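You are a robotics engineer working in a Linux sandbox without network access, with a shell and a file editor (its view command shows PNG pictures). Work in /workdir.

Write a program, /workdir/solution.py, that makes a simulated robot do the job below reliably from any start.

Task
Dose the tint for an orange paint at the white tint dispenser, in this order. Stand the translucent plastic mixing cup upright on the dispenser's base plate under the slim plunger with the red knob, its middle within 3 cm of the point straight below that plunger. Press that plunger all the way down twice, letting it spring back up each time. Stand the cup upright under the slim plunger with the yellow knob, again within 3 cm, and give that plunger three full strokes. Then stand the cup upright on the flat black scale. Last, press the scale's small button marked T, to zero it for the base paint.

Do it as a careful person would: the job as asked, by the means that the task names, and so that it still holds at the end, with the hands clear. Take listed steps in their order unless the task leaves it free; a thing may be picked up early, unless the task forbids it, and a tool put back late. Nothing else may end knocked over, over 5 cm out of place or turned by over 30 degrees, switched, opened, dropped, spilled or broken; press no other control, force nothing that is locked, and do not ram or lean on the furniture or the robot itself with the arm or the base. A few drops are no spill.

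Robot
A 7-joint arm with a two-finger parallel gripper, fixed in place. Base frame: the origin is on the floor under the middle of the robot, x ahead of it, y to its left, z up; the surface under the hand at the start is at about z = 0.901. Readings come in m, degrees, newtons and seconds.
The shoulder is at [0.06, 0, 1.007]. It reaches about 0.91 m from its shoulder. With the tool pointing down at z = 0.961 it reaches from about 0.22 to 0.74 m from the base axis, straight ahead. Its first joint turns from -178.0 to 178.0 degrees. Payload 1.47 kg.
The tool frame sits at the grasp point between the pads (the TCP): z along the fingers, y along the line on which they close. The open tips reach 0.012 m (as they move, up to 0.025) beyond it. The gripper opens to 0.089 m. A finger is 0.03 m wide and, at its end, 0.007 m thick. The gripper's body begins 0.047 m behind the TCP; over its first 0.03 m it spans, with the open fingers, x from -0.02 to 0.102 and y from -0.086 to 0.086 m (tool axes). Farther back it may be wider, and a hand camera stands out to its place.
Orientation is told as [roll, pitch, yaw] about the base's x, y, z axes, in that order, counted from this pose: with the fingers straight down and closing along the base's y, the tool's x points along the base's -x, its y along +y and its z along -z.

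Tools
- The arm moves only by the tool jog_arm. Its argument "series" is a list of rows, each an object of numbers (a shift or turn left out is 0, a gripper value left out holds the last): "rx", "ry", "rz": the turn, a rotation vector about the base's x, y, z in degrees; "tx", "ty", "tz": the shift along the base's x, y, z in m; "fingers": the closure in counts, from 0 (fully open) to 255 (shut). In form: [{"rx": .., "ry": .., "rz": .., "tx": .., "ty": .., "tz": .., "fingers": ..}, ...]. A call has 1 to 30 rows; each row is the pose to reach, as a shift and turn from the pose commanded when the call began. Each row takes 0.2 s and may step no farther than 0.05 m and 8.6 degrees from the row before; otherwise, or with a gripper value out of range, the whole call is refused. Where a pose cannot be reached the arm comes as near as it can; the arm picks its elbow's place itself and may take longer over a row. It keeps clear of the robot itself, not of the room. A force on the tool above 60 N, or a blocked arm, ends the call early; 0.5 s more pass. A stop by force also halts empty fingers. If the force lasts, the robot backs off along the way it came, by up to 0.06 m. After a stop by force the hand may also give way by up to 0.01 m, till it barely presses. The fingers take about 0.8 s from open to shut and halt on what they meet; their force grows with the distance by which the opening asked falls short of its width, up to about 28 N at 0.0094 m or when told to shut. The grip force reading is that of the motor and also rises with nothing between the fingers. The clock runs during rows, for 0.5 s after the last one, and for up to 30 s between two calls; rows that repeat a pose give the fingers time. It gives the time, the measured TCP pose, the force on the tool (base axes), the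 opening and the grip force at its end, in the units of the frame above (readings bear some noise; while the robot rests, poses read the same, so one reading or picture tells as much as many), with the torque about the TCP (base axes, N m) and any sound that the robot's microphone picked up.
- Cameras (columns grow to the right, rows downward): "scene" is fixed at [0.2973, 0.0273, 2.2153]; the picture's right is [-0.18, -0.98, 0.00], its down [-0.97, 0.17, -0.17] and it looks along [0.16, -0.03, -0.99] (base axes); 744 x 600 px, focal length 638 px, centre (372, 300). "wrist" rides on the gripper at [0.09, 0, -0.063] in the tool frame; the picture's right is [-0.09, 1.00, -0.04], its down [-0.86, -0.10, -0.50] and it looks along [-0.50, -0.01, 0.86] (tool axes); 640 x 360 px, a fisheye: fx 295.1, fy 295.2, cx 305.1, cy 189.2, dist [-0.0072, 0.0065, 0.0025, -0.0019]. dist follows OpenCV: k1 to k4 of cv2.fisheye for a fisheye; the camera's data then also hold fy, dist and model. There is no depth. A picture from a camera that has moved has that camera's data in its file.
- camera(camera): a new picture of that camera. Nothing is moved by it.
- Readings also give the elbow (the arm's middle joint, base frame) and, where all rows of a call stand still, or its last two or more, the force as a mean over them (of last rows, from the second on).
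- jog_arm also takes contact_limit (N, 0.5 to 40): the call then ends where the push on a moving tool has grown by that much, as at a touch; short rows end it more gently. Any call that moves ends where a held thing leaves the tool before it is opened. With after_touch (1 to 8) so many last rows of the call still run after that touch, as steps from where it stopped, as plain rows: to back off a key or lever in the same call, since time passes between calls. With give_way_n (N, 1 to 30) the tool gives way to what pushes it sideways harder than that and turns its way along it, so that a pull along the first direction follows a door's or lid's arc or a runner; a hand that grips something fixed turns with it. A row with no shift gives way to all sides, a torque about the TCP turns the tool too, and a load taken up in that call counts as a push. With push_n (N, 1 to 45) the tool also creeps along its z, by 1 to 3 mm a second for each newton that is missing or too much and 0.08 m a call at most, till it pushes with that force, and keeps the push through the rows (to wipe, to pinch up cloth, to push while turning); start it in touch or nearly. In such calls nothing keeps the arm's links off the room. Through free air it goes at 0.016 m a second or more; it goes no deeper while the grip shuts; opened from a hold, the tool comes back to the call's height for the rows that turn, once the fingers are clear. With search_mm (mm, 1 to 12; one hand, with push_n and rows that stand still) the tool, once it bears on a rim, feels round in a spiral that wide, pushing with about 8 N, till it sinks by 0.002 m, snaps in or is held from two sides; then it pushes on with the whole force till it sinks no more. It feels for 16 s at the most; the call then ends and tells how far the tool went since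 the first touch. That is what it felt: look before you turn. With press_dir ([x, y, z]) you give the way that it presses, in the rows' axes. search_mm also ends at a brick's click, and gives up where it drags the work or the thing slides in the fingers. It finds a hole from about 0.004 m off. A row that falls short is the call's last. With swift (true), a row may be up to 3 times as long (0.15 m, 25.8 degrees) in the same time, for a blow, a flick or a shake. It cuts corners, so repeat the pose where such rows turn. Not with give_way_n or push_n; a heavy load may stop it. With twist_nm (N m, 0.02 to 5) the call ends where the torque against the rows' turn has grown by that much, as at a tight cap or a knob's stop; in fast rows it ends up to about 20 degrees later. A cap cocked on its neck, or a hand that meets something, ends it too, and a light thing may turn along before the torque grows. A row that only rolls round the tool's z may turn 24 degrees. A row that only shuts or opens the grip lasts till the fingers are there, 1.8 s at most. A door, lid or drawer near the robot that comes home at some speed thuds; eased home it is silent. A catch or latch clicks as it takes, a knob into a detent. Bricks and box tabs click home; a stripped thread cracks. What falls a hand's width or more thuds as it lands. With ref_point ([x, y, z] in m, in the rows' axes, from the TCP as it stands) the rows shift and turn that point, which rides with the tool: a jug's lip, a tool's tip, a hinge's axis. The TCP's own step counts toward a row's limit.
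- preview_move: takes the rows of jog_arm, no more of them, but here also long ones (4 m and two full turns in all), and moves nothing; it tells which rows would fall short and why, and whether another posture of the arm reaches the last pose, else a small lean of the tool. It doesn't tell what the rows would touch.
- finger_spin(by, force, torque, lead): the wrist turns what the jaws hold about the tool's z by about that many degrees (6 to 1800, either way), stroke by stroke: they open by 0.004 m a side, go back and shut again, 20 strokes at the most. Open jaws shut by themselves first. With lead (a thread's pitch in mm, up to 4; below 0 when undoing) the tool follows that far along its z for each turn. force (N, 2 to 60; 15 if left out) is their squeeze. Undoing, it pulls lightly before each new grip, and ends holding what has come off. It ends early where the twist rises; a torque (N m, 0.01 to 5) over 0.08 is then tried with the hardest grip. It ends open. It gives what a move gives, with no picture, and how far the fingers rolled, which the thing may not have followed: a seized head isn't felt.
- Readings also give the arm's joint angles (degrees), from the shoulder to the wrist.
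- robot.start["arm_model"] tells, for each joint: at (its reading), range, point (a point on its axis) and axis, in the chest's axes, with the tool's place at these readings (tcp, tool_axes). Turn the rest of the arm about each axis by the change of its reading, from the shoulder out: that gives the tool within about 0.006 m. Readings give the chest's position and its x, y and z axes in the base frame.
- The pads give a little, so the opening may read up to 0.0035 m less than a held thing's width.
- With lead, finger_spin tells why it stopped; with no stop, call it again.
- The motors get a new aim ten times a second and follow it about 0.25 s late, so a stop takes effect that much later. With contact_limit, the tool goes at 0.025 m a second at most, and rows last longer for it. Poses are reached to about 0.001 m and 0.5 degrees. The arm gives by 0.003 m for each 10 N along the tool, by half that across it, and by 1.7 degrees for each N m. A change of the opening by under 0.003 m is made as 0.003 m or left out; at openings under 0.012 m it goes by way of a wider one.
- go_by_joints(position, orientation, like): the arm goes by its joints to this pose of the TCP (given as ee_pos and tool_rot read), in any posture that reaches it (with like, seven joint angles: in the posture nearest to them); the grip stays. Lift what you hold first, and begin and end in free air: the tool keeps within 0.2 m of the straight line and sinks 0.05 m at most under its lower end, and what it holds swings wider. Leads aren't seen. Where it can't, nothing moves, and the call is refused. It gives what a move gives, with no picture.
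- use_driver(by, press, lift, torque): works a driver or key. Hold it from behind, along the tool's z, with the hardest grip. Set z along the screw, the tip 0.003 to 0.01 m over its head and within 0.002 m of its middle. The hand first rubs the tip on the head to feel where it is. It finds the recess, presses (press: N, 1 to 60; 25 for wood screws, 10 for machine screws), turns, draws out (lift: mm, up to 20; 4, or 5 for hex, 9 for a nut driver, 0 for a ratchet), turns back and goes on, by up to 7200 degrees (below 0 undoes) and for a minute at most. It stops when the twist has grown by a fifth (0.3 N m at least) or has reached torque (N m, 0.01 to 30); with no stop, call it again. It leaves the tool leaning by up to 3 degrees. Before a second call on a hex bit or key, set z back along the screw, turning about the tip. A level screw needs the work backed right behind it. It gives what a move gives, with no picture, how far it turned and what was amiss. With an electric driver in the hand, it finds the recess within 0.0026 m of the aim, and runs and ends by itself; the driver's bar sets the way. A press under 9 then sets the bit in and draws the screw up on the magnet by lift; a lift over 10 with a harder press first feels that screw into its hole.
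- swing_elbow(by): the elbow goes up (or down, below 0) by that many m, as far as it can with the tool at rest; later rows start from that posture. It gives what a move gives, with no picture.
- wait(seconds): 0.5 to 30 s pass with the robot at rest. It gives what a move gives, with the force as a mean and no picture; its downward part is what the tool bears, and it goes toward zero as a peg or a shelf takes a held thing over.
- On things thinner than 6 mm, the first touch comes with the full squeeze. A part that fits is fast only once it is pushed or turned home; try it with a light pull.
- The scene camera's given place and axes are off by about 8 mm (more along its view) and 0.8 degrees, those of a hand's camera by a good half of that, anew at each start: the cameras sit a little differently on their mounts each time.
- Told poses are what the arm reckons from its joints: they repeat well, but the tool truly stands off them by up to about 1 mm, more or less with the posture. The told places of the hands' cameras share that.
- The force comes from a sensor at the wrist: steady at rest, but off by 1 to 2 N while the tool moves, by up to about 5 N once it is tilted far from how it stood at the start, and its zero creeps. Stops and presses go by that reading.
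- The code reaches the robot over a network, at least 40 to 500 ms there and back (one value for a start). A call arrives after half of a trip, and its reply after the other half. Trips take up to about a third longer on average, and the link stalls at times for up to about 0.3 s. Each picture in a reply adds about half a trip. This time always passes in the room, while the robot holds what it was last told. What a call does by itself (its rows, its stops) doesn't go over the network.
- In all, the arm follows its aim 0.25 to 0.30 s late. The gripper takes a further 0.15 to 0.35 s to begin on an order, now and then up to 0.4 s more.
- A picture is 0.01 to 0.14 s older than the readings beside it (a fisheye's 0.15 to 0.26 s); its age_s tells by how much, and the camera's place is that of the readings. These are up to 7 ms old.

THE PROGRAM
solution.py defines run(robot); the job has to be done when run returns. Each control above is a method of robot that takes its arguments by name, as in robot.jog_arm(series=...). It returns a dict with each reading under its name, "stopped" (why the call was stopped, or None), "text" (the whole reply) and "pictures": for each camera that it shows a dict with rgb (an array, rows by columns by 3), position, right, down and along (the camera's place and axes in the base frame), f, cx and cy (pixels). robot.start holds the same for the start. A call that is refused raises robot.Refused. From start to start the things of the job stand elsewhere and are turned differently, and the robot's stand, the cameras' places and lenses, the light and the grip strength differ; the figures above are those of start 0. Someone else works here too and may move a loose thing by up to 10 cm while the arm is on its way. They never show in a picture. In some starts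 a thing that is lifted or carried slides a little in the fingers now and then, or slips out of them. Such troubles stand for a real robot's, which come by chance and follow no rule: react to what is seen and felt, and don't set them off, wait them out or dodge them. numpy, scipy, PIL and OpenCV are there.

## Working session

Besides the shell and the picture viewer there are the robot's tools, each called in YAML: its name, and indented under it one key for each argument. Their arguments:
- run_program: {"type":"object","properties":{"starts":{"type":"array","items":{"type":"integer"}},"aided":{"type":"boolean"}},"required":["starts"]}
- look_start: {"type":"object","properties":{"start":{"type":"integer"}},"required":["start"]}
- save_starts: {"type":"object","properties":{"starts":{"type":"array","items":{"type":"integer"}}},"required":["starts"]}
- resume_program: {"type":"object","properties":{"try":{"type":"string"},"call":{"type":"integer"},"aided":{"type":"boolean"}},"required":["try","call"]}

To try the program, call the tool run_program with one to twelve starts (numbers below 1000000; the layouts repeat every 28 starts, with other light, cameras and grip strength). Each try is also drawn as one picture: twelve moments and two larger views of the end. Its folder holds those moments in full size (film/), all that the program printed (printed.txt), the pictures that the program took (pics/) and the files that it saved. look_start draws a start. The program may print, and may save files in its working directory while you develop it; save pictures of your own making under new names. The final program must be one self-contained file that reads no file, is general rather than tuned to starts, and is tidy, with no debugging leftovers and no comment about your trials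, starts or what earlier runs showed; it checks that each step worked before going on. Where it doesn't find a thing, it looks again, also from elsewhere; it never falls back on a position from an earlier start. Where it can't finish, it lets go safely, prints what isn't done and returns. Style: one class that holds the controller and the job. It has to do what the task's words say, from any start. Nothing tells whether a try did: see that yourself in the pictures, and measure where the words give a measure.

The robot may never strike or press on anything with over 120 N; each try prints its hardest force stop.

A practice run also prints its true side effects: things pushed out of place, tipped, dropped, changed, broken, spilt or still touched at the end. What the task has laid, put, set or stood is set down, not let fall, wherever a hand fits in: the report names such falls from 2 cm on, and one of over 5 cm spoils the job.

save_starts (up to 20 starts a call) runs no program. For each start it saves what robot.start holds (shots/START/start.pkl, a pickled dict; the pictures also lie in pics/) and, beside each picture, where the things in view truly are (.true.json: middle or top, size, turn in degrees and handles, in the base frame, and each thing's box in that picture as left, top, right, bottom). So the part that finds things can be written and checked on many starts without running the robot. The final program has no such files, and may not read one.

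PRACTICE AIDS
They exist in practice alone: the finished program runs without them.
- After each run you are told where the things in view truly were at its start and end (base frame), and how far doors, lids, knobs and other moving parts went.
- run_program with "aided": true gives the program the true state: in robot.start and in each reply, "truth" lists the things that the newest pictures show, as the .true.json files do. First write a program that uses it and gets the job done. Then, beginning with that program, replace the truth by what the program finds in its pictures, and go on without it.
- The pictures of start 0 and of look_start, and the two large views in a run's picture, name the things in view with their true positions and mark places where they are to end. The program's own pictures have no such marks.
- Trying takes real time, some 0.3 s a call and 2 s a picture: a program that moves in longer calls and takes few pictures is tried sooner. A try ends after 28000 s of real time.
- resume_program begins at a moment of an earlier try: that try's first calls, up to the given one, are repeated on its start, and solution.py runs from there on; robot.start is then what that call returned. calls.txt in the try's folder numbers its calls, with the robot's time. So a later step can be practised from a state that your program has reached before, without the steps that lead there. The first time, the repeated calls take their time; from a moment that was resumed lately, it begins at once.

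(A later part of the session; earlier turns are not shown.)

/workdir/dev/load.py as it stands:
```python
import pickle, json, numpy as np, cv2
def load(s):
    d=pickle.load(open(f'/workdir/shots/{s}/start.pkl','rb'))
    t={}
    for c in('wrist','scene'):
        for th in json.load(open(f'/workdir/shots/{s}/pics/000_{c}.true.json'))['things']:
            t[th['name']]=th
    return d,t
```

View /workdir/dev/m0.png

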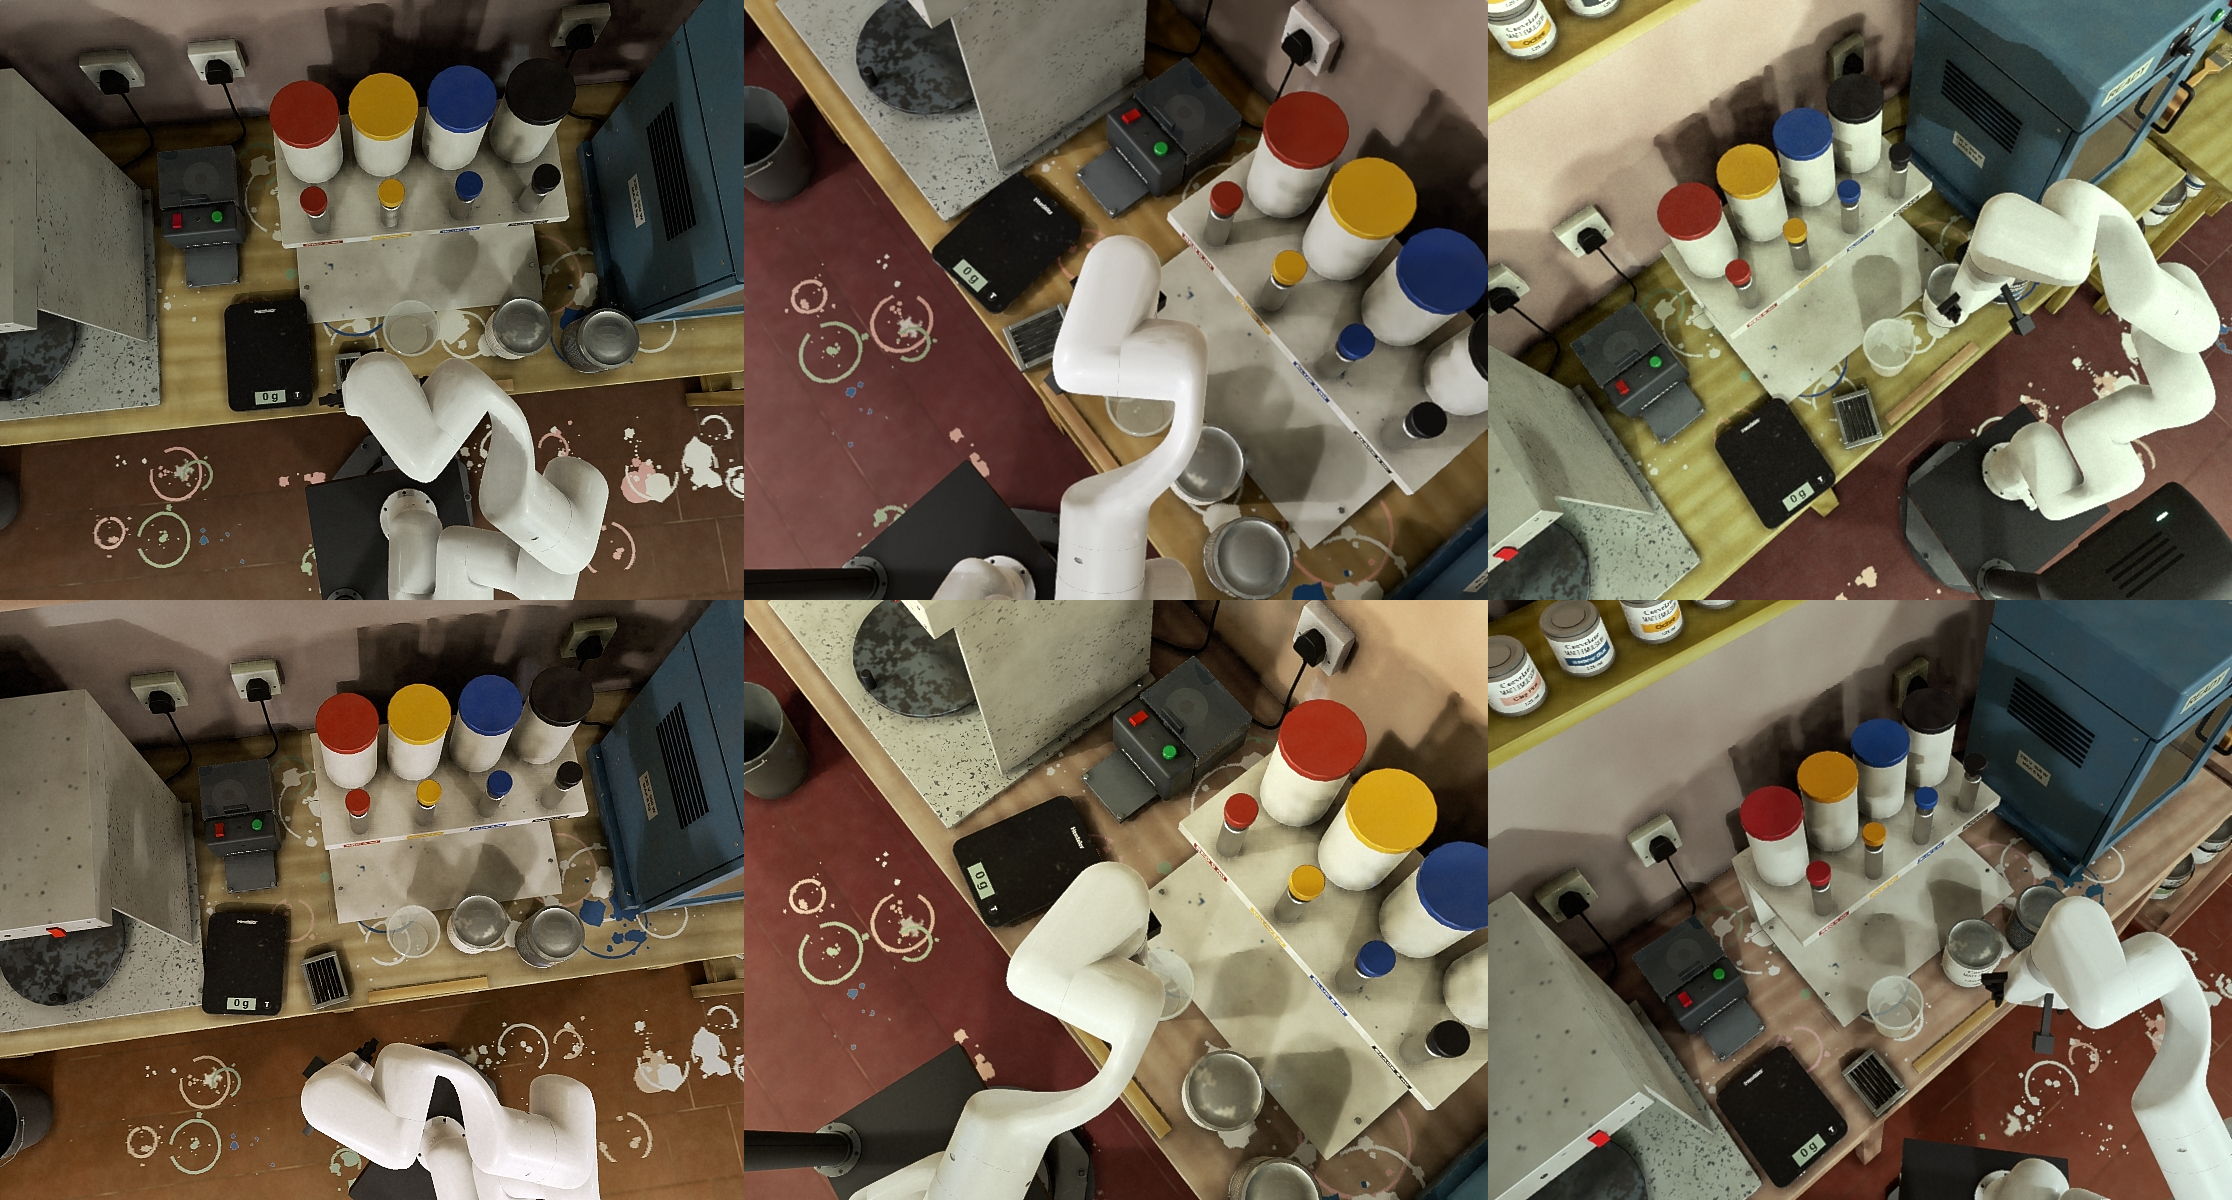

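```bash
cd /workdir/dev; python3 -c "
from load import *
ims=[load(s)[0]['pictures']['wrist']['rgb'] for s in (0,1,2,4,11,13)]
cv2.imwrite('w.png',np.vstack([np.hstack(ims[:3]),np.hstack(ims[3:])])[:,:,::-1])
# everything in dispenser frame
for s in range(28):
    d,t=load(s)
    st=t['tint dispenser stand']; R=np.array(t['red tint plunger']['centre']); B=np.array(t['blue tint plunger']['centre'])
    v=(R-B)[:2]; v/=np.linalg.norm(v); u=np.array([v[1],-v[0]])
    f=lambda p:(np.round([(np.array(p)[:2]-R[:2])@u,(np.array(p)[:2]-R[:2])@v],3)).tolist()
    g=lambda n: f(t[n]['centre']) if n in t else None
    print(s,'ang',round(np.degrees(np.arctan2(u[1],u[0]))),'sh',f([.06,0]),'cup',g('mixing cup'),'scale',g('paint scale'),t['paint scale']['yaw']-st['yaw'],'tin',g('paint tin lid'),'egg',g('eggshell paint tin'),'vent',g('air vent cover'),'stick',g('paddle stick'), round(R[2]-t['mixing cup']['foot_top_z'][0],3))
for s in range(0,40,4):
    d,t=load(s); w=d['pictures']['wrist']; print(s,np.round(w['position']-d['ee_pos'],3),w['right'],w['along'],w['f'],w['cx'],w['cy'],d['finger_gap'])
print(load(7)[1]['eggshell paint tin'],load(7)[1]['paint shaker door'],load(11)[1]['label printer print button'],load(26)[1]['spray booth fan switch'])
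"
```

```text
0 ang -5 sh [-0.563, -0.112] cup [-0.177, -0.145] scale [-0.192, 0.144] -1.0 tin [-0.196, -0.356] egg None vent [-0.26, -0.031] stick [-0.3, -0.215] 0.37Traceback (most recent call last):
  File "<string>", line 12, in <module>
    print(s,'ang',round(np.degrees(np.arctan2(u[1],u[0]))),'sh',f([.06,0]),'cup',g('mixing cup'),'scale',g('paint scale'),t['paint scale']['yaw']-st['yaw'],'tin',g('paint tin lid'),'egg',g('eggshell paint tin'),'vent',g('air vent cover'),'stick',g('paddle stick'), round(R[2]-t['mixing cup']['foot_top_z'][0],3))
                                                                                                                          ~^^^^^^^^^^^^^^^
KeyError: 'paint scale'
```

View /workdir/dev/w.png

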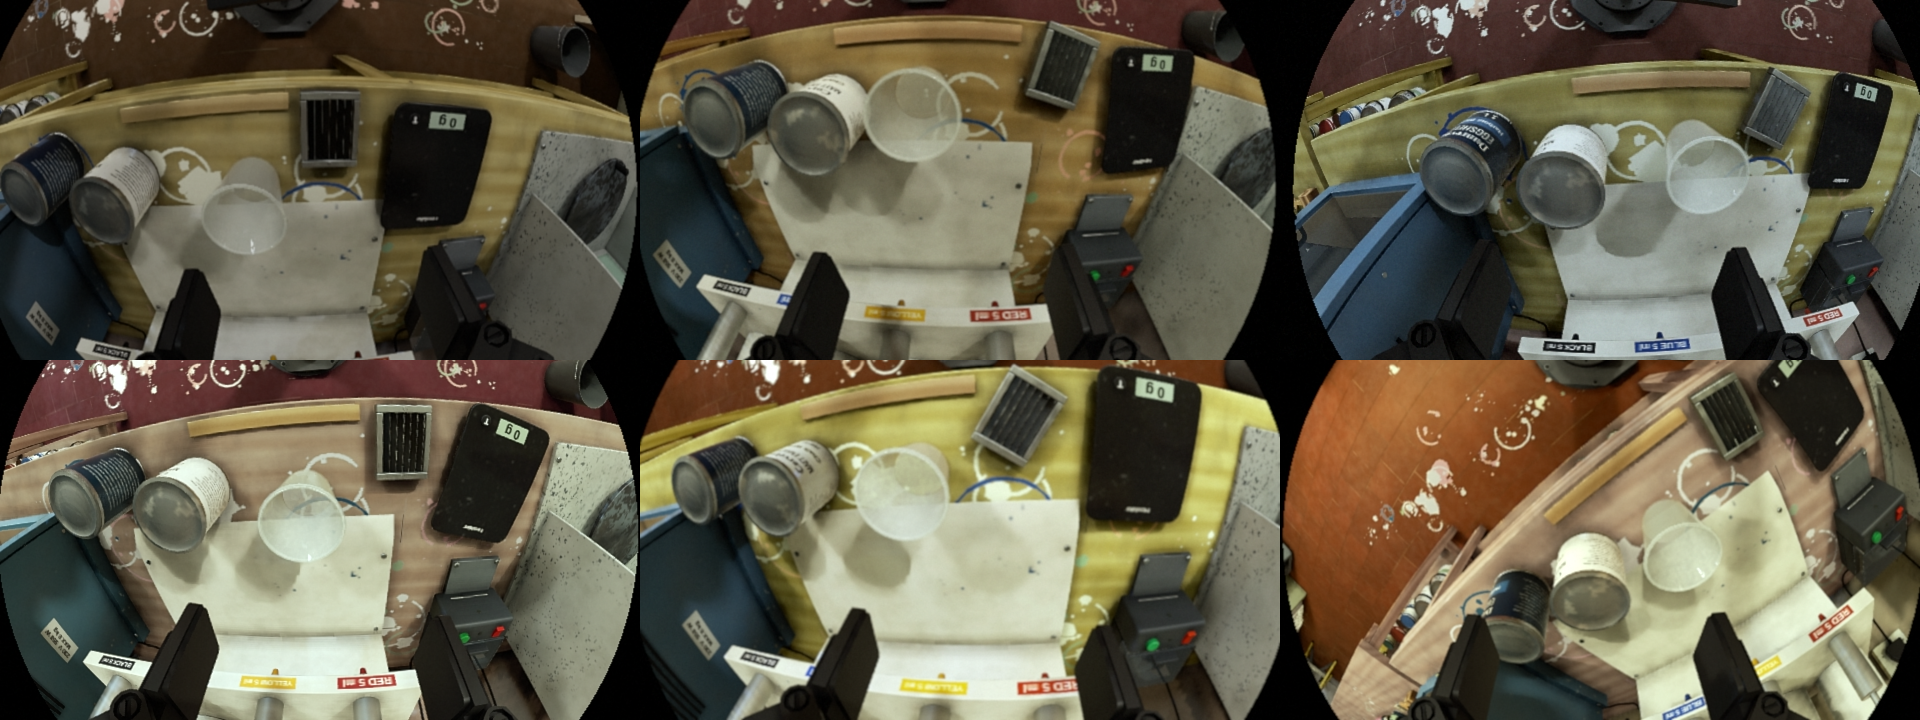

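```bash
cd /workdir/dev; python3 -c "
from load import *
for s in range(28):
    d,t=load(s)
    st=t['tint dispenser stand']; R=np.array(t['red tint plunger']['centre']); B=np.array(t['blue tint plunger']['centre'])
    v=(R-B)[:2]; v/=np.linalg.norm(v); u=np.array([v[1],-v[0]])
    f=lambda p:(np.round([(np.array(p)[:2]-R[:2])@u,(np.array(p)[:2]-R[:2])@v],3)).tolist()
    g=lambda n: f(t[n].get('centre',t[n].get('top'))) if n in t else None
    print(s,'ang',round(np.degrees(np.arctan2(u[1],u[0]))),'sh',f([.06,0]),'cup',g('mixing cup'),'pan',g('paint scale pan'),t['paint scale pan']['yaw']-st['yaw'],'tin',g('paint tin lid'),'egg',g('eggshell paint tin'),'vent',g('air vent cover'),'stick',g('paddle stick'), round(R[2]-t['mixing cup']['foot_top_z'][0],3))
for s in range(0,40,8):
    d,t=load(s); w=d['pictures']['wrist']; print(s,np.round(w['position']-d['ee_pos'],3),w['right'],w['along'],w['f'],w['cx'],w['cy'],d['finger_gap'])
print(load(7)[1]['eggshell paint tin'],load(7)[1]['paint shaker door'],load(11)[1]['label printer print button'],load(26)[1]['spray booth fan switch'])
"
```

```text
0 ang -5 sh [-0.563, -0.112] cup [-0.177, -0.145] pan [-0.174, 0.144] -1.0 tin [-0.196, -0.356] egg None vent [-0.26, -0.031] stick [-0.3, -0.215] 0.37
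1 ang -4 sh [-0.573, -0.178] cup [-0.209, -0.102] pan [-0.19, 0.272] 9.0 tin [-0.191, -0.232] egg [-0.227, -0.373] vent [-0.259, 0.096] stick [-0.3, -0.096] 0.369
2 ang 6 sh [-0.547, -0.245] cup [-0.197, -0.174] pan [-0.195, 0.146] -4.0 tin [-0.19, -0.359] egg [-0.228, -0.495] vent [-0.256, -0.036] stick [-0.3, -0.213] 0.369Traceback (most recent call last):
  File "<string>", line 5, in <module>
    st=t['tint dispenser stand']; R=np.array(t['red tint plunger']['centre']); B=np.array(t['blue tint plunger']['centre'])
                                                                                          ~^^^^^^^^^^^^^^^^^^^^^
KeyError: 'blue tint plunger'
```

```bash
cd /workdir/dev; cat >> load.py <<'E'
import os
def truth(s):
    t={}
    for k in range(s%28,400,28):
        if os.path.exists(f'/workdir/shots/{k}'):
            t.update(load(k)[1])
    return t
E
python3 -c "
from load import *
for s in range(28):
    t=truth(s)
    st=t['tint dispenser stand']; R=np.array(t['red tint plunger']['centre']); B=np.array(t['yellow tint plunger']['centre'])
    v=(R-B)[:2]; v/=np.linalg.norm(v); u=np.array([v[1],-v[0]])
    f=lambda p:(np.round([(np.array(p)[:2]-R[:2])@u,(np.array(p)[:2]-R[:2])@v],2)).tolist()
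    g=lambda n: f(t[n].get('centre',t[n].get('top'))) if n in t else None
    print(s,'ang',round(np.degrees(np.arctan2(u[1],u[0]))),'sh',f([.06,0]),'cup',g('mixing cup'),'pan',g('paint scale pan'),t['paint scale pan']['yaw']-st['yaw'],'tin',g('paint tin lid'),'egg',g('eggshell paint tin'),'vent',g('air vent cover'),'stick',g('paddle stick'))
for s in range(0,40,8):
    d,t=load(s); w=d['pictures']['wrist']; print(s,np.round(w['position']-d['ee_pos'],3),w['right'],w['along'],w['f'],w['cx'],w['cy'],d['finger_gap'])
print(load(7)[1]['eggshell paint tin'],load(7)[1]['paint shaker door'],load(11)[1]['label printer print button'],load(26)[1]['spray booth fan switch'])
"
```

```text
0 ang -5 sh [-0.56, -0.11] cup [-0.18, -0.15] pan [-0.17, 0.14] -1.0 tin [-0.19, -0.36] egg None vent [-0.26, -0.03] stick [-0.3, -0.22]
1 ang -4 sh [-0.57, -0.18] cup [-0.21, -0.1] pan [-0.19, 0.27] 9.0 tin [-0.19, -0.23] egg [-0.23, -0.37] vent [-0.26, 0.1] stick [-0.3, -0.09]
2 ang 6 sh [-0.55, -0.24] cup [-0.2, -0.17] pan [-0.2, 0.15] -4.0 tin [-0.19, -0.36] egg [-0.23, -0.49] vent [-0.26, -0.04] stick [-0.3, -0.21]
3 ang -45 sh [-0.65, -0.1] cup [-0.19, -0.08] pan [-0.18, 0.28] -9.0 tin None egg None vent [-0.26, 0.11] stick [-0.3, -0.1]
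4 ang 7 sh [-0.61, -0.1] cup [-0.18, -0.07] pan [-0.18, 0.23] -13.0 tin [-0.2, -0.25] egg None vent [-0.26, 0.08] stick [-0.3, -0.12]
5 ang 47 sh [-0.59, 0.02] cup [-0.19, -0.02] pan [-0.17, 0.27] 0.0 tin [-0.2, -0.22] egg [-0.23, -0.38] vent [-0.26, 0.1] stick [-0.29, -0.11]
6 ang 51 sh [-0.61, 0.05] cup [-0.17, -0.17] pan [-0.18, 0.15] 4.0 tin [-0.19, -0.34] egg None vent [-0.26, -0.03] stick [-0.28, -0.22]
7 ang 44 sh [-0.59, -0.31] cup [-0.22, -0.19] pan [-0.19, 0.15] -1.0 tin [-0.19, -0.34] egg [-0.23, -0.49] vent None stick [-0.3, -0.21]
8 ang 41 sh [-0.6, 0.05] cup [-0.06, 0.13] pan [-0.19, 0.27] -2.0 tin [-0.19, -0.2] egg [-0.23, -0.36] vent [-0.26, 0.12] stick [-0.29, -0.09]
9 ang 48 sh [-0.62, 0.04] cup [-0.22, -0.08] pan [-0.18, 0.28] -13.0 tin [-0.2, -0.22] egg [-0.23, -0.37] vent [-0.25, 0.09] stick [-0.3, -0.09]
10 ang -1 sh [-0.59, -0.14] cup [-0.18, -0.02] pan [-0.18, 0.28] -7.0 tin [-0.2, -0.2] egg [-0.23, -0.35] vent [-0.26, 0.13] stick [-0.3, -0.06]
11 ang 6 sh [-0.57, -0.12] cup [-0.19, -0.16] pan [-0.2, 0.16] -2.0 tin [-0.2, -0.34] egg None vent [-0.26, -0.02] stick [-0.3, -0.2]
12 ang -43 sh [-0.58, -0.23] cup [-0.18, -0.07] pan [-0.19, 0.25] -5.0 tin [-0.2, -0.26] egg None vent [-0.26, 0.08] stick [-0.3, -0.11]
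13 ang 42 sh [-0.55, 0.02] cup [-0.17, -0.12] pan [-0.17, 0.22] 14.0 tin [-0.2, -0.27] egg [-0.23, -0.41] vent [-0.26, 0.05] stick [-0.3, -0.13]
14 ang -4 sh [-0.53, -0.12] cup [-0.18, -0.13] pan [-0.19, 0.24] 4.0 tin [-0.19, -0.27] egg [-0.24, -0.41] vent [-0.26, 0.07] stick [-0.29, -0.12]
15 ang 45 sh [-0.55, -0.11] cup [-0.2, 0.01] pan [-0.2, 0.29] 3.0 tin [-0.19, -0.19] egg [-0.23, -0.35] vent None stick [-0.3, -0.07]
16 ang 40 sh [-0.57, 0.02] cup [-0.17, -0.22] pan [-0.19, 0.15] -3.0 tin [-0.19, -0.36] egg None vent [-0.26, -0.02] stick [-0.3, -0.2]
17 ang 41 sh [-0.56, -0.01] cup [-0.19, -0.17] pan [-0.18, 0.15] -7.0 tin [-0.2, -0.35] egg [-0.25, -0.48] vent [-0.26, -0.02] stick [-0.3, -0.2]
18 ang 49 sh [-0.6, 0.07] cup [-0.2, -0.0] pan [-0.19, 0.28] 5.0 tin [-0.19, -0.2] egg [-0.24, -0.36] vent [-0.26, 0.11] stick [-0.3, -0.07]
19 ang -1 sh [-0.59, -0.14] cup [-0.19, -0.11] pan [-0.17, 0.23] 0.0 tin [-0.19, -0.25] egg [-0.25, -0.4] vent [-0.25, 0.06] stick [-0.3, -0.12]
20 ang 51 sh [-0.6, -0.08] cup [-0.2, -0.06] pan [-0.19, 0.26] -3.0 tin [-0.19, -0.23] egg [-0.23, -0.37] vent None stick [-0.3, -0.11]
21 ang -46 sh [-0.6, -0.14] cup [-0.2, -0.1] pan [-0.19, 0.25] 3.0 tin [-0.2, -0.24] egg None vent [-0.25, 0.08] stick [-0.29, -0.13]
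22 ang -44 sh [-0.56, -0.1] cup [-0.19, -0.07] pan [-0.17, 0.22] -11.0 tin None egg None vent [-0.26, 0.06] stick [-0.3, -0.13]
23 ang 5 sh [-0.6, -0.13] cup [-0.19, -0.16] pan [-0.18, 0.15] 2.0 tin [-0.2, -0.34] egg None vent [-0.26, -0.02] stick [-0.3, -0.21]
24 ang -43 sh [-0.55, -0.12] cup [-0.17, -0.1] pan [-0.18, 0.22] 1.0 tin [-0.19, -0.27] egg None vent [-0.26, 0.05] stick [-0.28, -0.14]
25 ang -47 sh [-0.6, -0.15] cup [-0.19, -0.06] pan [-0.2, 0.25] 2.0 tin [-0.19, -0.24] egg None vent [-0.26, 0.09] stick [-0.3, -0.11]
26 ang -41 sh [-0.59, -0.05] cup [-0.19, -0.05] pan [-0.2, 0.27] 4.0 tin [-0.2, -0.23] egg None vent [-0.25, 0.1] stick [-0.3, -0.09]
27 ang 1 sh [-0.57, -0.13] cup [-0.18, -0.08] pan [-0.2, 0.26] 2.0 tin [-0.19, -0.22] egg [-0.24, -0.37] vent [-0.26, 0.09] stick [-0.3, -0.1]
0 [-0.089  0.     0.063] [0.0948 0.9948 0.0359] [ 0.5031 -0.0168 -0.8641] 295.1 305.1 189.2 0.0888
8 [-0.086  0.004  0.061] [-0.1039  0.9946 -0.0075] [ 0.559   0.0522 -0.8275] 260.8 326.7 173.8 0.0889
16 [-0.092 -0.001  0.063] [-0.033   0.9993 -0.0145] [ 0.4634  0.0023 -0.8862] 302.1 324.3 187.5 0.0889
24 [-0.087 -0.005  0.065] [-0.1132  0.9935  0.0148] [ 0.4561  0.065  -0.8875] 275.2 339.2 189.1 0.0887
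32 [-0.087  0.005  0.06 ] [-0.0604  0.9976  0.0344] [ 0.4867  0.0595 -0.8716] 294.2 325.2 181.2 0.0888
{'name': 'eggshell paint tin', 'centre': [0.441, 0.122, 0.962], 'size': [0.114, 0.111, 0.128], 'yaw': -11.0, 'tilt': 0, 'foot_top_z': [0.898, 1.026], 'box': [524, 405, 606, 473]} {'name': 'paint shaker door', 'centre': [0.67, -0.07, 1.143], 'handles': [[0.749, -0.213, 1.143]], 'moves': 'turns', 'axis': [0.0, 0.0, -1.0], 'pivot': [0.519, 0.076, 0.898], 'now': 0.0, 'shut_open': [0.0, 105.0], 'box': [610, 405, 744, 474]} {'name': 'label printer print button', 'centre': [0.665, 0.402, 1.011], 'handles': [[0.665, 0.402, 1.016]], 'moves': 'slides', 'axis': [0.0, 0.0, -1.0], 'now': -0.0, 'shut_open': [0.0, 0.004], 'box': [430, 142, 444, 157]} {'name': 'spray booth fan switch', 'centre': [0.713, 0.115, 1.37], 'handles': [[0.711, 0.117, 1.37]], 'moves': 'turns', 'axis': [-0.65, -0.76, 0.0], 'pivot': [0.715, 0.113, 1.369], 'now': -12.0, 'shut_open': [-12.0, 12.0], 'box': [16, 306, 38, 317]}
```

```bash
cd /workdir; cat > dev/base.py <<'E'
import numpy as np, pickle, cv2
from scipy.spatial.transform import Rotation as Rot
DOWN=np.diag([-1.,1.,-1.])
def ori(yaw=0,pitch=0,spin=0):
    return Rot.from_euler('z',yaw,degrees=True).as_matrix()@Rot.from_euler('y',-pitch,degrees=True).as_matrix()@DOWN@Rot.from_euler('z',spin,degrees=True).as_matrix()
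class B:
    def __init__(s,robot):
        s.r=robot; s.last=robot.start
        s.p=np.array(s.last['ee_pos']); s.R=Rot.from_euler('xyz',s.last['tool_rot'],degrees=True).as_matrix()@DOWN
        s.n=0
    def show(s,tag=''):
        l=s.last
        print(tag,l['time_s'],l['ee_pos'],l['tool_rot'],'F',l['force'],'M',l['moment'],'gap',l['finger_gap'],l['gripper_force'],'q',l['joint angles'],'el',l['elbow'],l['stopped'])
    def move(s,p=None,R=None,step=.03,turn=6,fingers=None,**kw):
        p=s.p if p is None else np.array(p,float); R=s.R if R is None else R
        rv=Rot.from_matrix(R@s.R.T).as_rotvec(degrees=True); d=p-s.p
        n=max(1,int(np.ceil(max(np.linalg.norm(d)/step,np.linalg.norm(rv)/turn))))
        k=0
        while k<n:
            m=min(30,n-k); rows=[]
            for i in range(1,m+1):
                r=dict(zip(('tx','ty','tz','rx','ry','rz'),[float(x) for x in np.r_[d,rv]*i/n]))
                if fingers is not None: r['fingers']=fingers
                rows.append(r)
            s.last=s.r.jog_arm(series=rows,**kw); k+=m
            if s.last['stopped']:
                s.sync(); return s.last
        s.p=p; s.R=R
        return s.last
    def sync(s):
        s.p=np.array(s.last['ee_pos']); s.R=Rot.from_euler('xyz',s.last['tool_rot'],degrees=True).as_matrix()@DOWN
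    def grip(s,v,n=1):
        s.last=s.r.jog_arm(series=[{'fingers':v}]*n); return s.last
    def pic(s,cam='wrist'):
        r=s.r.camera(camera=cam); return r['pictures'][cam]
E
cat dev/base.py > solution.py; cat >> solution.py <<'E'
def run(robot):
    b=B(robot)
    r=b.move([.33,0,1.25],ori(0,20)); print(r['text']); print(r.keys(), r['pictures'].keys())
    b.pic()
    for p,y,pi in [([.40,0,1.30],0,45),([.42,.02,1.20],0,50),([.45,.08,1.12],0,50),([.45,.25,1.14],-40,50),([.5,.3,1.25],-55,50),([.42,.1,1.42],0,30)]:
        b.move(p,ori(y,pi)); b.show(); b.pic()
    print(b.last['text'])
    r=robot.camera(camera='scene'); print(r['text'])
    print(robot.preview_move(series=[{'tx':.2},{'tx':.6}]))
E
```

```text
(no output)
```

run_program:
  starts: [0]
  aided: true

```text
start 0: the program ran to its end; ended at 15 s after 16 calls; force stops 0; side effects: none; picture: runs/003_start0/film.png
truly, at the start (base frame, m): mixing cup middle [0.442, -0.064, 0.957], turned 91.0 degrees; tint dispenser stand top [0.626, -0.114, 0.913], turned -94.0 degrees; red tint plunger middle [0.63, 0.067, 1.271], slid to -0.0 (shut 0.0, open 0.016); yellow tint plunger middle [0.62, -0.053, 1.271], slid to -0.0 (shut 0.0, open 0.016); paint scale pan top [0.468, 0.224, 0.919], turned -95.0 degrees; paint scale tare button middle [0.36, 0.179, 0.92], slid to -0.0 (shut 0.0, open 0.002); air vent cover middle [0.368, 0.057, 0.911], turned 176.0 degrees; blue tint plunger middle [0.611, -0.173, 1.271], slid to -0.0 (shut 0.0, open 0.016); paddle stick middle [0.314, -0.124, 0.904], turned -94.0 degrees; paint tin lid middle [0.407, -0.272, 1.011], turned -46.0 degrees; paint scale middle [0.45, 0.226, 0.91], turned -95.0 degrees; white base tin middle [0.407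, -0.272, 0.955], turned -46.0 degrees; black tint plunger middle [0.602, -0.292, 1.271], slid to -0.0 (shut 0.0, open 0.016)
truly, at the end (base frame, m): mixing cup middle [0.442, -0.064, 0.957], turned 91.0 degrees; tint dispenser stand top [0.626, -0.114, 0.913], turned -94.0 degrees; red tint plunger middle [0.63, 0.067, 1.271], slid to -0.0 (shut 0.0, open 0.016); yellow tint plunger middle [0.62, -0.053, 1.271], slid to -0.0 (shut 0.0, open 0.016); paint scale pan top [0.468, 0.224, 0.919], turned -95.0 degrees; paint scale tare button middle [0.36, 0.179, 0.92], slid to -0.0 (shut 0.0, open 0.002); blue tint plunger middle [0.611, -0.173, 1.271], slid to -0.0 (shut 0.0, open 0.016)
truly, parts that move: red tint plunger slides from 0 (shut) to 16 (open) mm: -0 at the start, -0 to -0 on the way, -0 at the end; yellow tint plunger slides from 0 (shut) to 16 (open) mm: -0 at the start, -0 to -0 on the way, -0 at the end; paint scale tare button slides from 0 (shut) to 2 (open) mm: -0 at the start, -0 to -0 on the way, -0 at the end; blue tint plunger slides from 0 (shut) to 16 (open) mm: -0 at the start, -0 to -0 on the way, -0 at the end; black tint plunger slides from 0 (shut) to 16 (open) mm: -0 at the start, -0 to -0 on the way, -0 at the end; label printer print button slides from 0 (shut) to 4 (open) mm: -0 at the start, -0 to -0 on the way, -0 at the end; label printer power switch turns from -12 (shut) to 12 (open) degrees: -12 at the start, -12 to -12 on the way, -12 at the end; label printer lid turns from 0 (shut) to 100 (open) degrees: -0 at the start, -0 to -0 on the way, -0 at the end
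 el [0.0261, -0.2509, 1.1629] None
 9.0 [0.4508, 0.2503, 1.1399] [0.2, -49.7, -40.3] F [0.4, -0.5, 0.0] M [0.08, 0.03, 0.06] gap 0.0888 0.1 q [83.5, -7.0, -25.3, 107.4, -52.0, 89.6, -75.6] el [0.084, 0.009, 1.304] None
 10.9 [0.5003, 0.2997, 1.2492] [0.1, -49.9, -55.1] F [0.0, -0.3, -0.2] M [0.03, -0.03, 0.05] gap 0.0888 0.0 q [71.5, 29.0, -29.0, 48.1, -38.4, 111.0, -92.9] el [0.142, 0.1651, 1.2412] None
 13.9 [0.4192, 0.1002, 1.4202] [0.1, -29.9, 0.1] F [0.0, -0.6, 0.2] M [0.09, 0.04, 0.04] gap 0.0888 0.2 q [83.5, -15.2, -35.7, 55.5, -32.5, 111.0, -152.0] el [0.0859, -0.0389, 1.301] None
time_s: 13.9
ee_pos: [0.4192, 0.1002, 1.4202]
tool_rot: [0.1, -29.9, 0.1]
force: [0.0, -0.6, 0.2]
moment: [0.09, 0.04, 0.04]
finger_gap: 0.0888
gripper_force: 0.2
joint angles: [83.5, -15.2, -35.7, 55.5, -32.5, 111.0, -152.0]
elbow: [0.0859, -0.0389, 1.301]
joints allow a turn about the tool's z of: [330.0, -30.0]
chest position: [-0.0001, -0.0001, 1.0068]
chest axes: [[1.0, 0.0, 0.0], [0.0, 1.0, 0.0001], [0.0, -0.0001, 1.0]]
taken
{'stopped': None, 'text': 'would fall short: row 1, 2 (row 1: joint 7 at its end (1 is at the shoulder); short by 0.113 m and 0.0 degrees; no clear posture reaches the last pose from here)', 'would fall short': 'row 1, 2 (row 1: joint 7 at its end (1 is at the shoulder); short by 0.113 m and 0.0 degrees; no clear posture reaches the last pose from here)', 'truth': [{'name': 'mixing cup', 'centre': [0.442, -0.064, 0.957], 'size': [0.104, 0.104, 0.11], 'yaw': 91.0, 'tilt': 0, 'foot_top_z': [0.901, 1.012]}, {'name': 'tint dispenser stand', 'top': [0.626, -0.114, 0.913], 'size': [0.44, 0.18], 'yaw': -94.0}, {'name': 'red tint plunger', 'centre': [0.63, 0.067, 1.271], 'handles': [[0.63, 0.067, 1.281]], 'moves': 'slides', 'axis': [0.0, 0.0, -1.0], 'now': -0.0, 'shut_open':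 [0.0, 0.016]}, {'name': 'yellow tint plunger', 'centre': [0.62, -0.053, 1.271], 'handles': [[0.62, -0.053, 1.281]], 'moves': 'slides', 'axis': [0.0, 0.0, -1.0], 'now': -0.0, 'shut_open': [0.0, 0.016]}, {'name': 'paint scale pan', 'top': [0.468, 0.224, 0.919], 'size': [0.146, 0.14], 'yaw': -95.0}, {'name': 'paint scale tare button', 'centre': [0.36, 0.179, 0.92], 'handles': [[0.36, 0.179, 0.922]], 'moves': 'slides', 'axis': [0.0, 0.0, -1.0], 'now': -0.0, 'shut_open': [0.0, 0.002]}, {'name': 'blue tint plunger', 'centre': [0.611, -0.173, 1.271], 'handles': [[0.611, -0.173, 1.281]], 'moves': 'slides', 'axis': [0.0, 0.0, -1.0], 'now': -0.0, 'shut_open': [0.0, 0.016]}], 'pictures': {}}
```

```bash
cd /workdir/runs/003_start0; ls . pics film; head -c 2500 printed.txt; cat calls.txt | cut -c1-150 | head -5; python3 -c "
import cv2,glob,numpy as np
f=sorted(glob.glob('pics/*wrist.png'))[-6:]
ims=[cv2.imread(x) for x in f]
cv2.imwrite('/workdir/dev/w.png',np.vstack([np.hstack(ims[:3]),np.hstack(ims[3:])]))"
```

```text
.:
calls.txt
film
film.png
pics
printed.txt
solution.py

film:
00_0s.png
01_0s.png
02_5s.png
03_5s.png
04_5s.png
05_11s.png
06_11s.png
07_14s.png
08_14s.png
09_14s.png
10_15s.png
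11_15s.png

pics:
000_scene.json
000_scene.png
000_wrist.json
000_wrist.png
002_wrist.json
002_wrist.png
004_wrist.json
004_wrist.png
007_wrist.json
007_wrist.png
009_wrist.json
009_wrist.png
011_wrist.json
011_wrist.png
014_wrist.json
014_wrist.png
016_wrist.json
016_wrist.png
017_scene.json
017_scene.png
time_s: 1.4
ee_pos: [0.3294, -0.0001, 1.2495]
tool_rot: [-0.1, -19.8, -0.1]
force: [-0.4, -0.2, 0.1]
moment: [0.02, -0.03, 0.02]
finger_gap: 0.0888
gripper_force: 0.0
joint angles: [73.3, -56.9, -20.6, 108.6, -37.0, 110.8, -138.1]
elbow: [0.0149, -0.2149, 1.208]
joints allow a turn about the tool's z of: [290.0, -70.0]
chest position: [-0.0001, 0.0, 1.0068]
chest axes: [[1.0, 0.0, 0.0], [0.0, 1.0, 0.0], [0.0, 0.0, 1.0]]
dict_keys(['stopped', 'text', 'time_s', 'ee_pos', 'tool_rot', 'force', 'moment', 'finger_gap', 'gripper_force', 'joint angles', 'elbow', "joints allow a turn about the tool's z of", 'chest position', 'chest axes', 'truth', 'pictures']) dict_keys([])
 3.3 [0.3995, 0.0003, 1.3003] [-0.3, -44.8, 0.0] F [-0.1, -0.6, 0.1] M [0.09, 0.02, 0.07] gap 0.0888 0.1 q [74.3, -61.8, -19.9, 115.6, -55.3, 91.8, -138.0] el [0.0141, -0.2311, 1.1891] None
 5.0 [0.42, 0.0199, 1.1999] [0.2, -49.9, -0.3] F [0.2, -0.5, 0.1] M [0.09, 0.04, 0.08] gap 0.0888 0.1 q [72.1, -72.9, -25.6, 138.8, -65.5, 78.8, -128.9] el [-0.0002, -0.2601, 1.1381] None
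 6.7 [0.4497, 0.0802, 1.1198] [0.0, -49.8, -0.2] F [-0.3, -0.8, 0.6] M [0.12, 0.07, 0.13] gap 0.0888 0.0 q [75.6, -66.6, -34.5, 147.3, -75.2, 69.1, -115.2] el [0.0261, -0.2509, 1.1629] None
 9.0 [0.4508, 0.2503, 1.1399] [0.2, -49.7, -40.3] F [0.4, -0.5, 0.0] M [0.08, 0.03, 0.06] gap 0.0888 0.1 q [83.5, -7.0, -25.3, 107.4, -52.0, 89.6, -75.6] el [0.084, 0.009, 1.304] None
 10.9 [0.5003, 0.2997, 1.2492] [0.1, -49.9, -55.1] F [0.0, -0.3, -0.2] M [0.03, -0.03, 0.05] gap 0.0888 0.0 q [71.5, 29.0, -29.0, 48.1, -38.4, 111.0, -92.9] el [0.142, 0.1651, 1.2412] None
 13.9 [0.4192, 0.1002, 1.4202] [0.1, -29.9, 0.1] F [0.0, -0.6, 0.2] M [0.09, 0.04, 0.04] gap 0.0888 0.2 q [83.5, -15.2, -35.7, 55.5, -32.5, 111.0, -152.0] el [0.0859, -0.0389, 1.301] None
time_s: 13.9
ee_pos: [0.4192, 0.1002, 1.4202]
tool_rot: [0.1, -29.9, 0.1]
force: [0.0, -0.6, 0.2]
moment: [0.09, 0.04, 0.04]
finger_gap: 0.0888
gripper_force: 0.2
joint angles: [83.5, -15.2, -35.7, 55.5, -32.5, 111.0, -152.0]
elbow: [0.0859, -0.0389, 1.301]
joints allow a turn about the tool's z of: [330.0, -30.0]
chest position: [-0.0001, -0.0001, 1.0068]
chest axes: [[1.0, 0.0, 0.0], [0.0, 1.0, 0.0001], [0.0, -0.0001, 1.0]]
taken
{'stopped': None, 'text': 'would fall short: row 1, 2 (row 1: joint 7 at its end (1 is at the shoulder); short by 0.113 m and 0.0 degrees; no clear posture reaches the last pose from here)', 'would fall short': 'row 1, 2 (row 1: joint 7 at its end (1 is at the 1 1.4 s jog_arm
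2 1.6 s camera
3 3.3 s jog_arm
4 3.5 s camera
5 5.0 s jog_arm
```

View /workdir/dev/w.png

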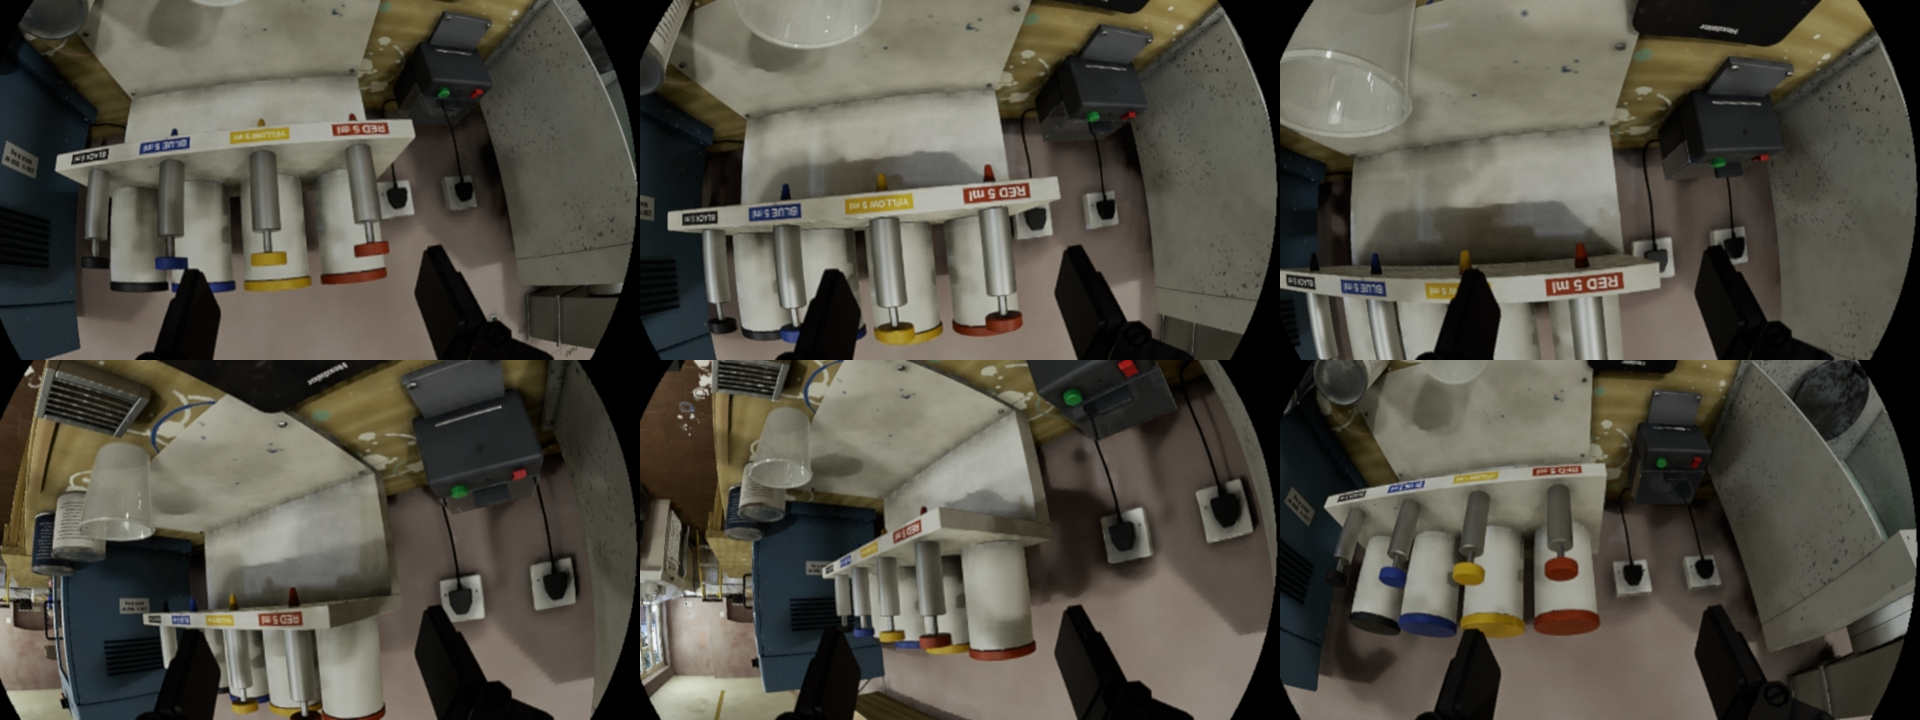

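View /workdir/runs/003_start0/film.png

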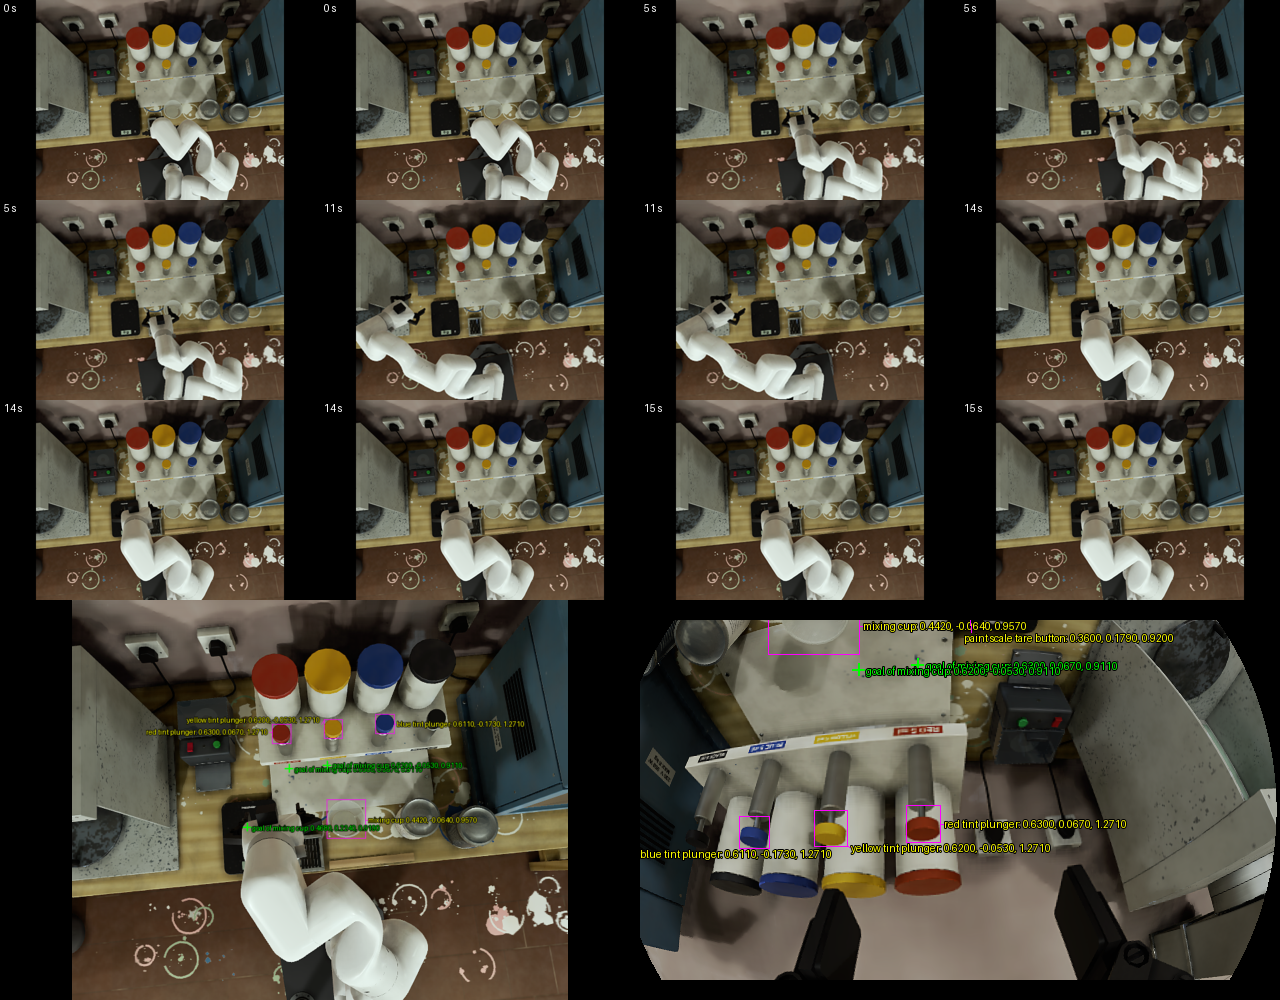

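```bash
cd /workdir/dev; cat > cam.py <<'E'
import numpy as np, json, cv2
class Cam:
    def __init__(s,p):
        s.rgb=p.get('rgb'); s.o=np.array(p['position'],float)
        s.A=np.array([p['right'],p['down'],p['along']],float)
        s.f=np.array([p['f'],p.get('fy',p['f'])],float); s.c=np.array([p['cx'],p['cy']],float)
        s.k=np.array(p['dist']) if p.get('model')=='fisheye' else None
    def proj(s,P):
        q=(np.asarray(P,float)-s.o)@s.A.T
        if s.k is None: return q[...,:2]/q[...,2:]*s.f+s.c
        r=np.maximum(np.hypot(q[...,0],q[...,1]),1e-9); t=np.arctan2(r,q[...,2]); t2=t*t
        td=t*(1+t2*(s.k[0]+t2*(s.k[1]+t2*(s.k[2]+t2*s.k[3]))))
        return q[...,:2]*(td/r)[...,None]*s.f+s.c
    def ray(s,px):
        m=(np.asarray(px,float)-s.c)/s.f
        if s.k is None: d=np.concatenate([m,np.ones(m.shape[:-1]+(1,))],-1)
        else:
            td=np.maximum(np.linalg.norm(m,axis=-1),1e-9); t=td.copy()
            for _ in range(8):
                t2=t*t; t=td/(1+t2*(s.k[0]+t2*(s.k[1]+t2*(s.k[2]+t2*s.k[3]))))
            d=np.concatenate([m*(np.sin(t)/td)[...,None],np.cos(t)[...,None]],-1)
        d=d@s.A; return d/np.linalg.norm(d,axis=-1,keepdims=True)
    def onz(s,px,z):
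        d=s.ray(px); return s.o+d*((z-s.o[2])/d[...,2:])
def lc(path):
    p=json.load(open(path+'.json')); p['rgb']=cv2.imread(path+'.png')[:,:,::-1].copy(); return Cam(p)
def tri(obs):
    A=0;b=0
    for c,px in obs:
        d=c.ray(px); M=np.eye(3)-np.outer(d,d); A=A+M; b=b+M@c.o
    P=np.linalg.solve(A,b); return P,[np.round(c.proj(P)-px,1).tolist() for c,px in obs]
E
python3 -c "
from cam import *
C=[lc('../runs/003_start0/pics/%03d_wrist'%i) for i in (4,7,9,11,14,16)]
R=np.array([.63,.067,.901]); a=np.radians(-4.46); u=np.array([np.cos(a),np.sin(a),0]); v=np.array([-u[1],u[0],0])
def T(n,pts):
    obs=[(C[int(x//640)+3*int(y//360)],np.array([x%640,y%360])) for x,y in pts]
    P,e=tri(obs); print(n,np.round([(P-R)@u,(P-R)@v,P[2]-R[2]],3),e)
T('nozzle tip',[(352,114),(988,165),(1581,243),(293,588),(924,507)])
T('shelf FL bottom',[(412,120),(1057,177),(1659,264),(328,611),(939,512),(1604,464)])
T('shelf FL top',[(414,136),(1059,197),(1660,287),(329,627),(942,529),(1606,476)])
T('knob',[(371,248),(1003,321),(935,641),(1561,568)])
T('plate back L',[(360,76),(995,90),(1608,127),(377,472),(1016,414)])
T('red lid',[(354,276),(1003,652),(1567,622)])
T('printer green',[(443,93),(1094,117),(1720,162),(459,492),(1072,398),(1661,463)])
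im=C[3].rgb[60:200,60:180]; cv2.imwrite('w.png',cv2.resize(im,None,fx=5,fy=5,interpolation=cv2.INTER_CUBIC)[::-1,::-1,::-1])
"; cp ../runs/003_start0/film/05_11s.png f.png; python3 -c "
import cv2;print(cv2.imread('f.png').shape)"
```

```text
nozzle tip [ 0.001 -0.002  0.194] [[0.7, -1.0], [-0.0, 0.9], [-1.4, 1.2], [-0.5, 0.5], [1.0, -1.2]]
shelf FL bottom [-0.028  0.065  0.222] [[-0.2, 0.1], [0.4, 3.2], [-1.3, 2.8], [-0.6, -1.4], [0.1, -3.9], [0.4, -0.2]]
shelf FL top [-0.025  0.065  0.242] [[0.2, -0.6], [-0.2, 2.2], [-1.8, 0.9], [1.3, 1.6], [0.5, -2.8], [-0.3, -1.1]]
knob [ 0.    -0.004  0.369] [[0.4, 0.2], [-0.1, 2.0], [0.4, -1.7], [-0.2, -0.2]]
plate back L [0.16  0.067 0.015] [[-2.0, -0.0], [0.6, 1.3], [1.6, 0.8], [-1.6, 2.1], [0.4, -4.1]]
red lid [ 0.12  -0.002  0.406] [[1.0, 0.8], [-1.1, -2.3], [0.2, 1.6]]
printer green [0.079 0.204 0.107] [[0.8, -0.8], [-0.9, 1.0], [-2.0, 1.5], [0.1, 1.0], [0.9, -1.8], [0.4, -1.1]]
(400, 640, 3)
```

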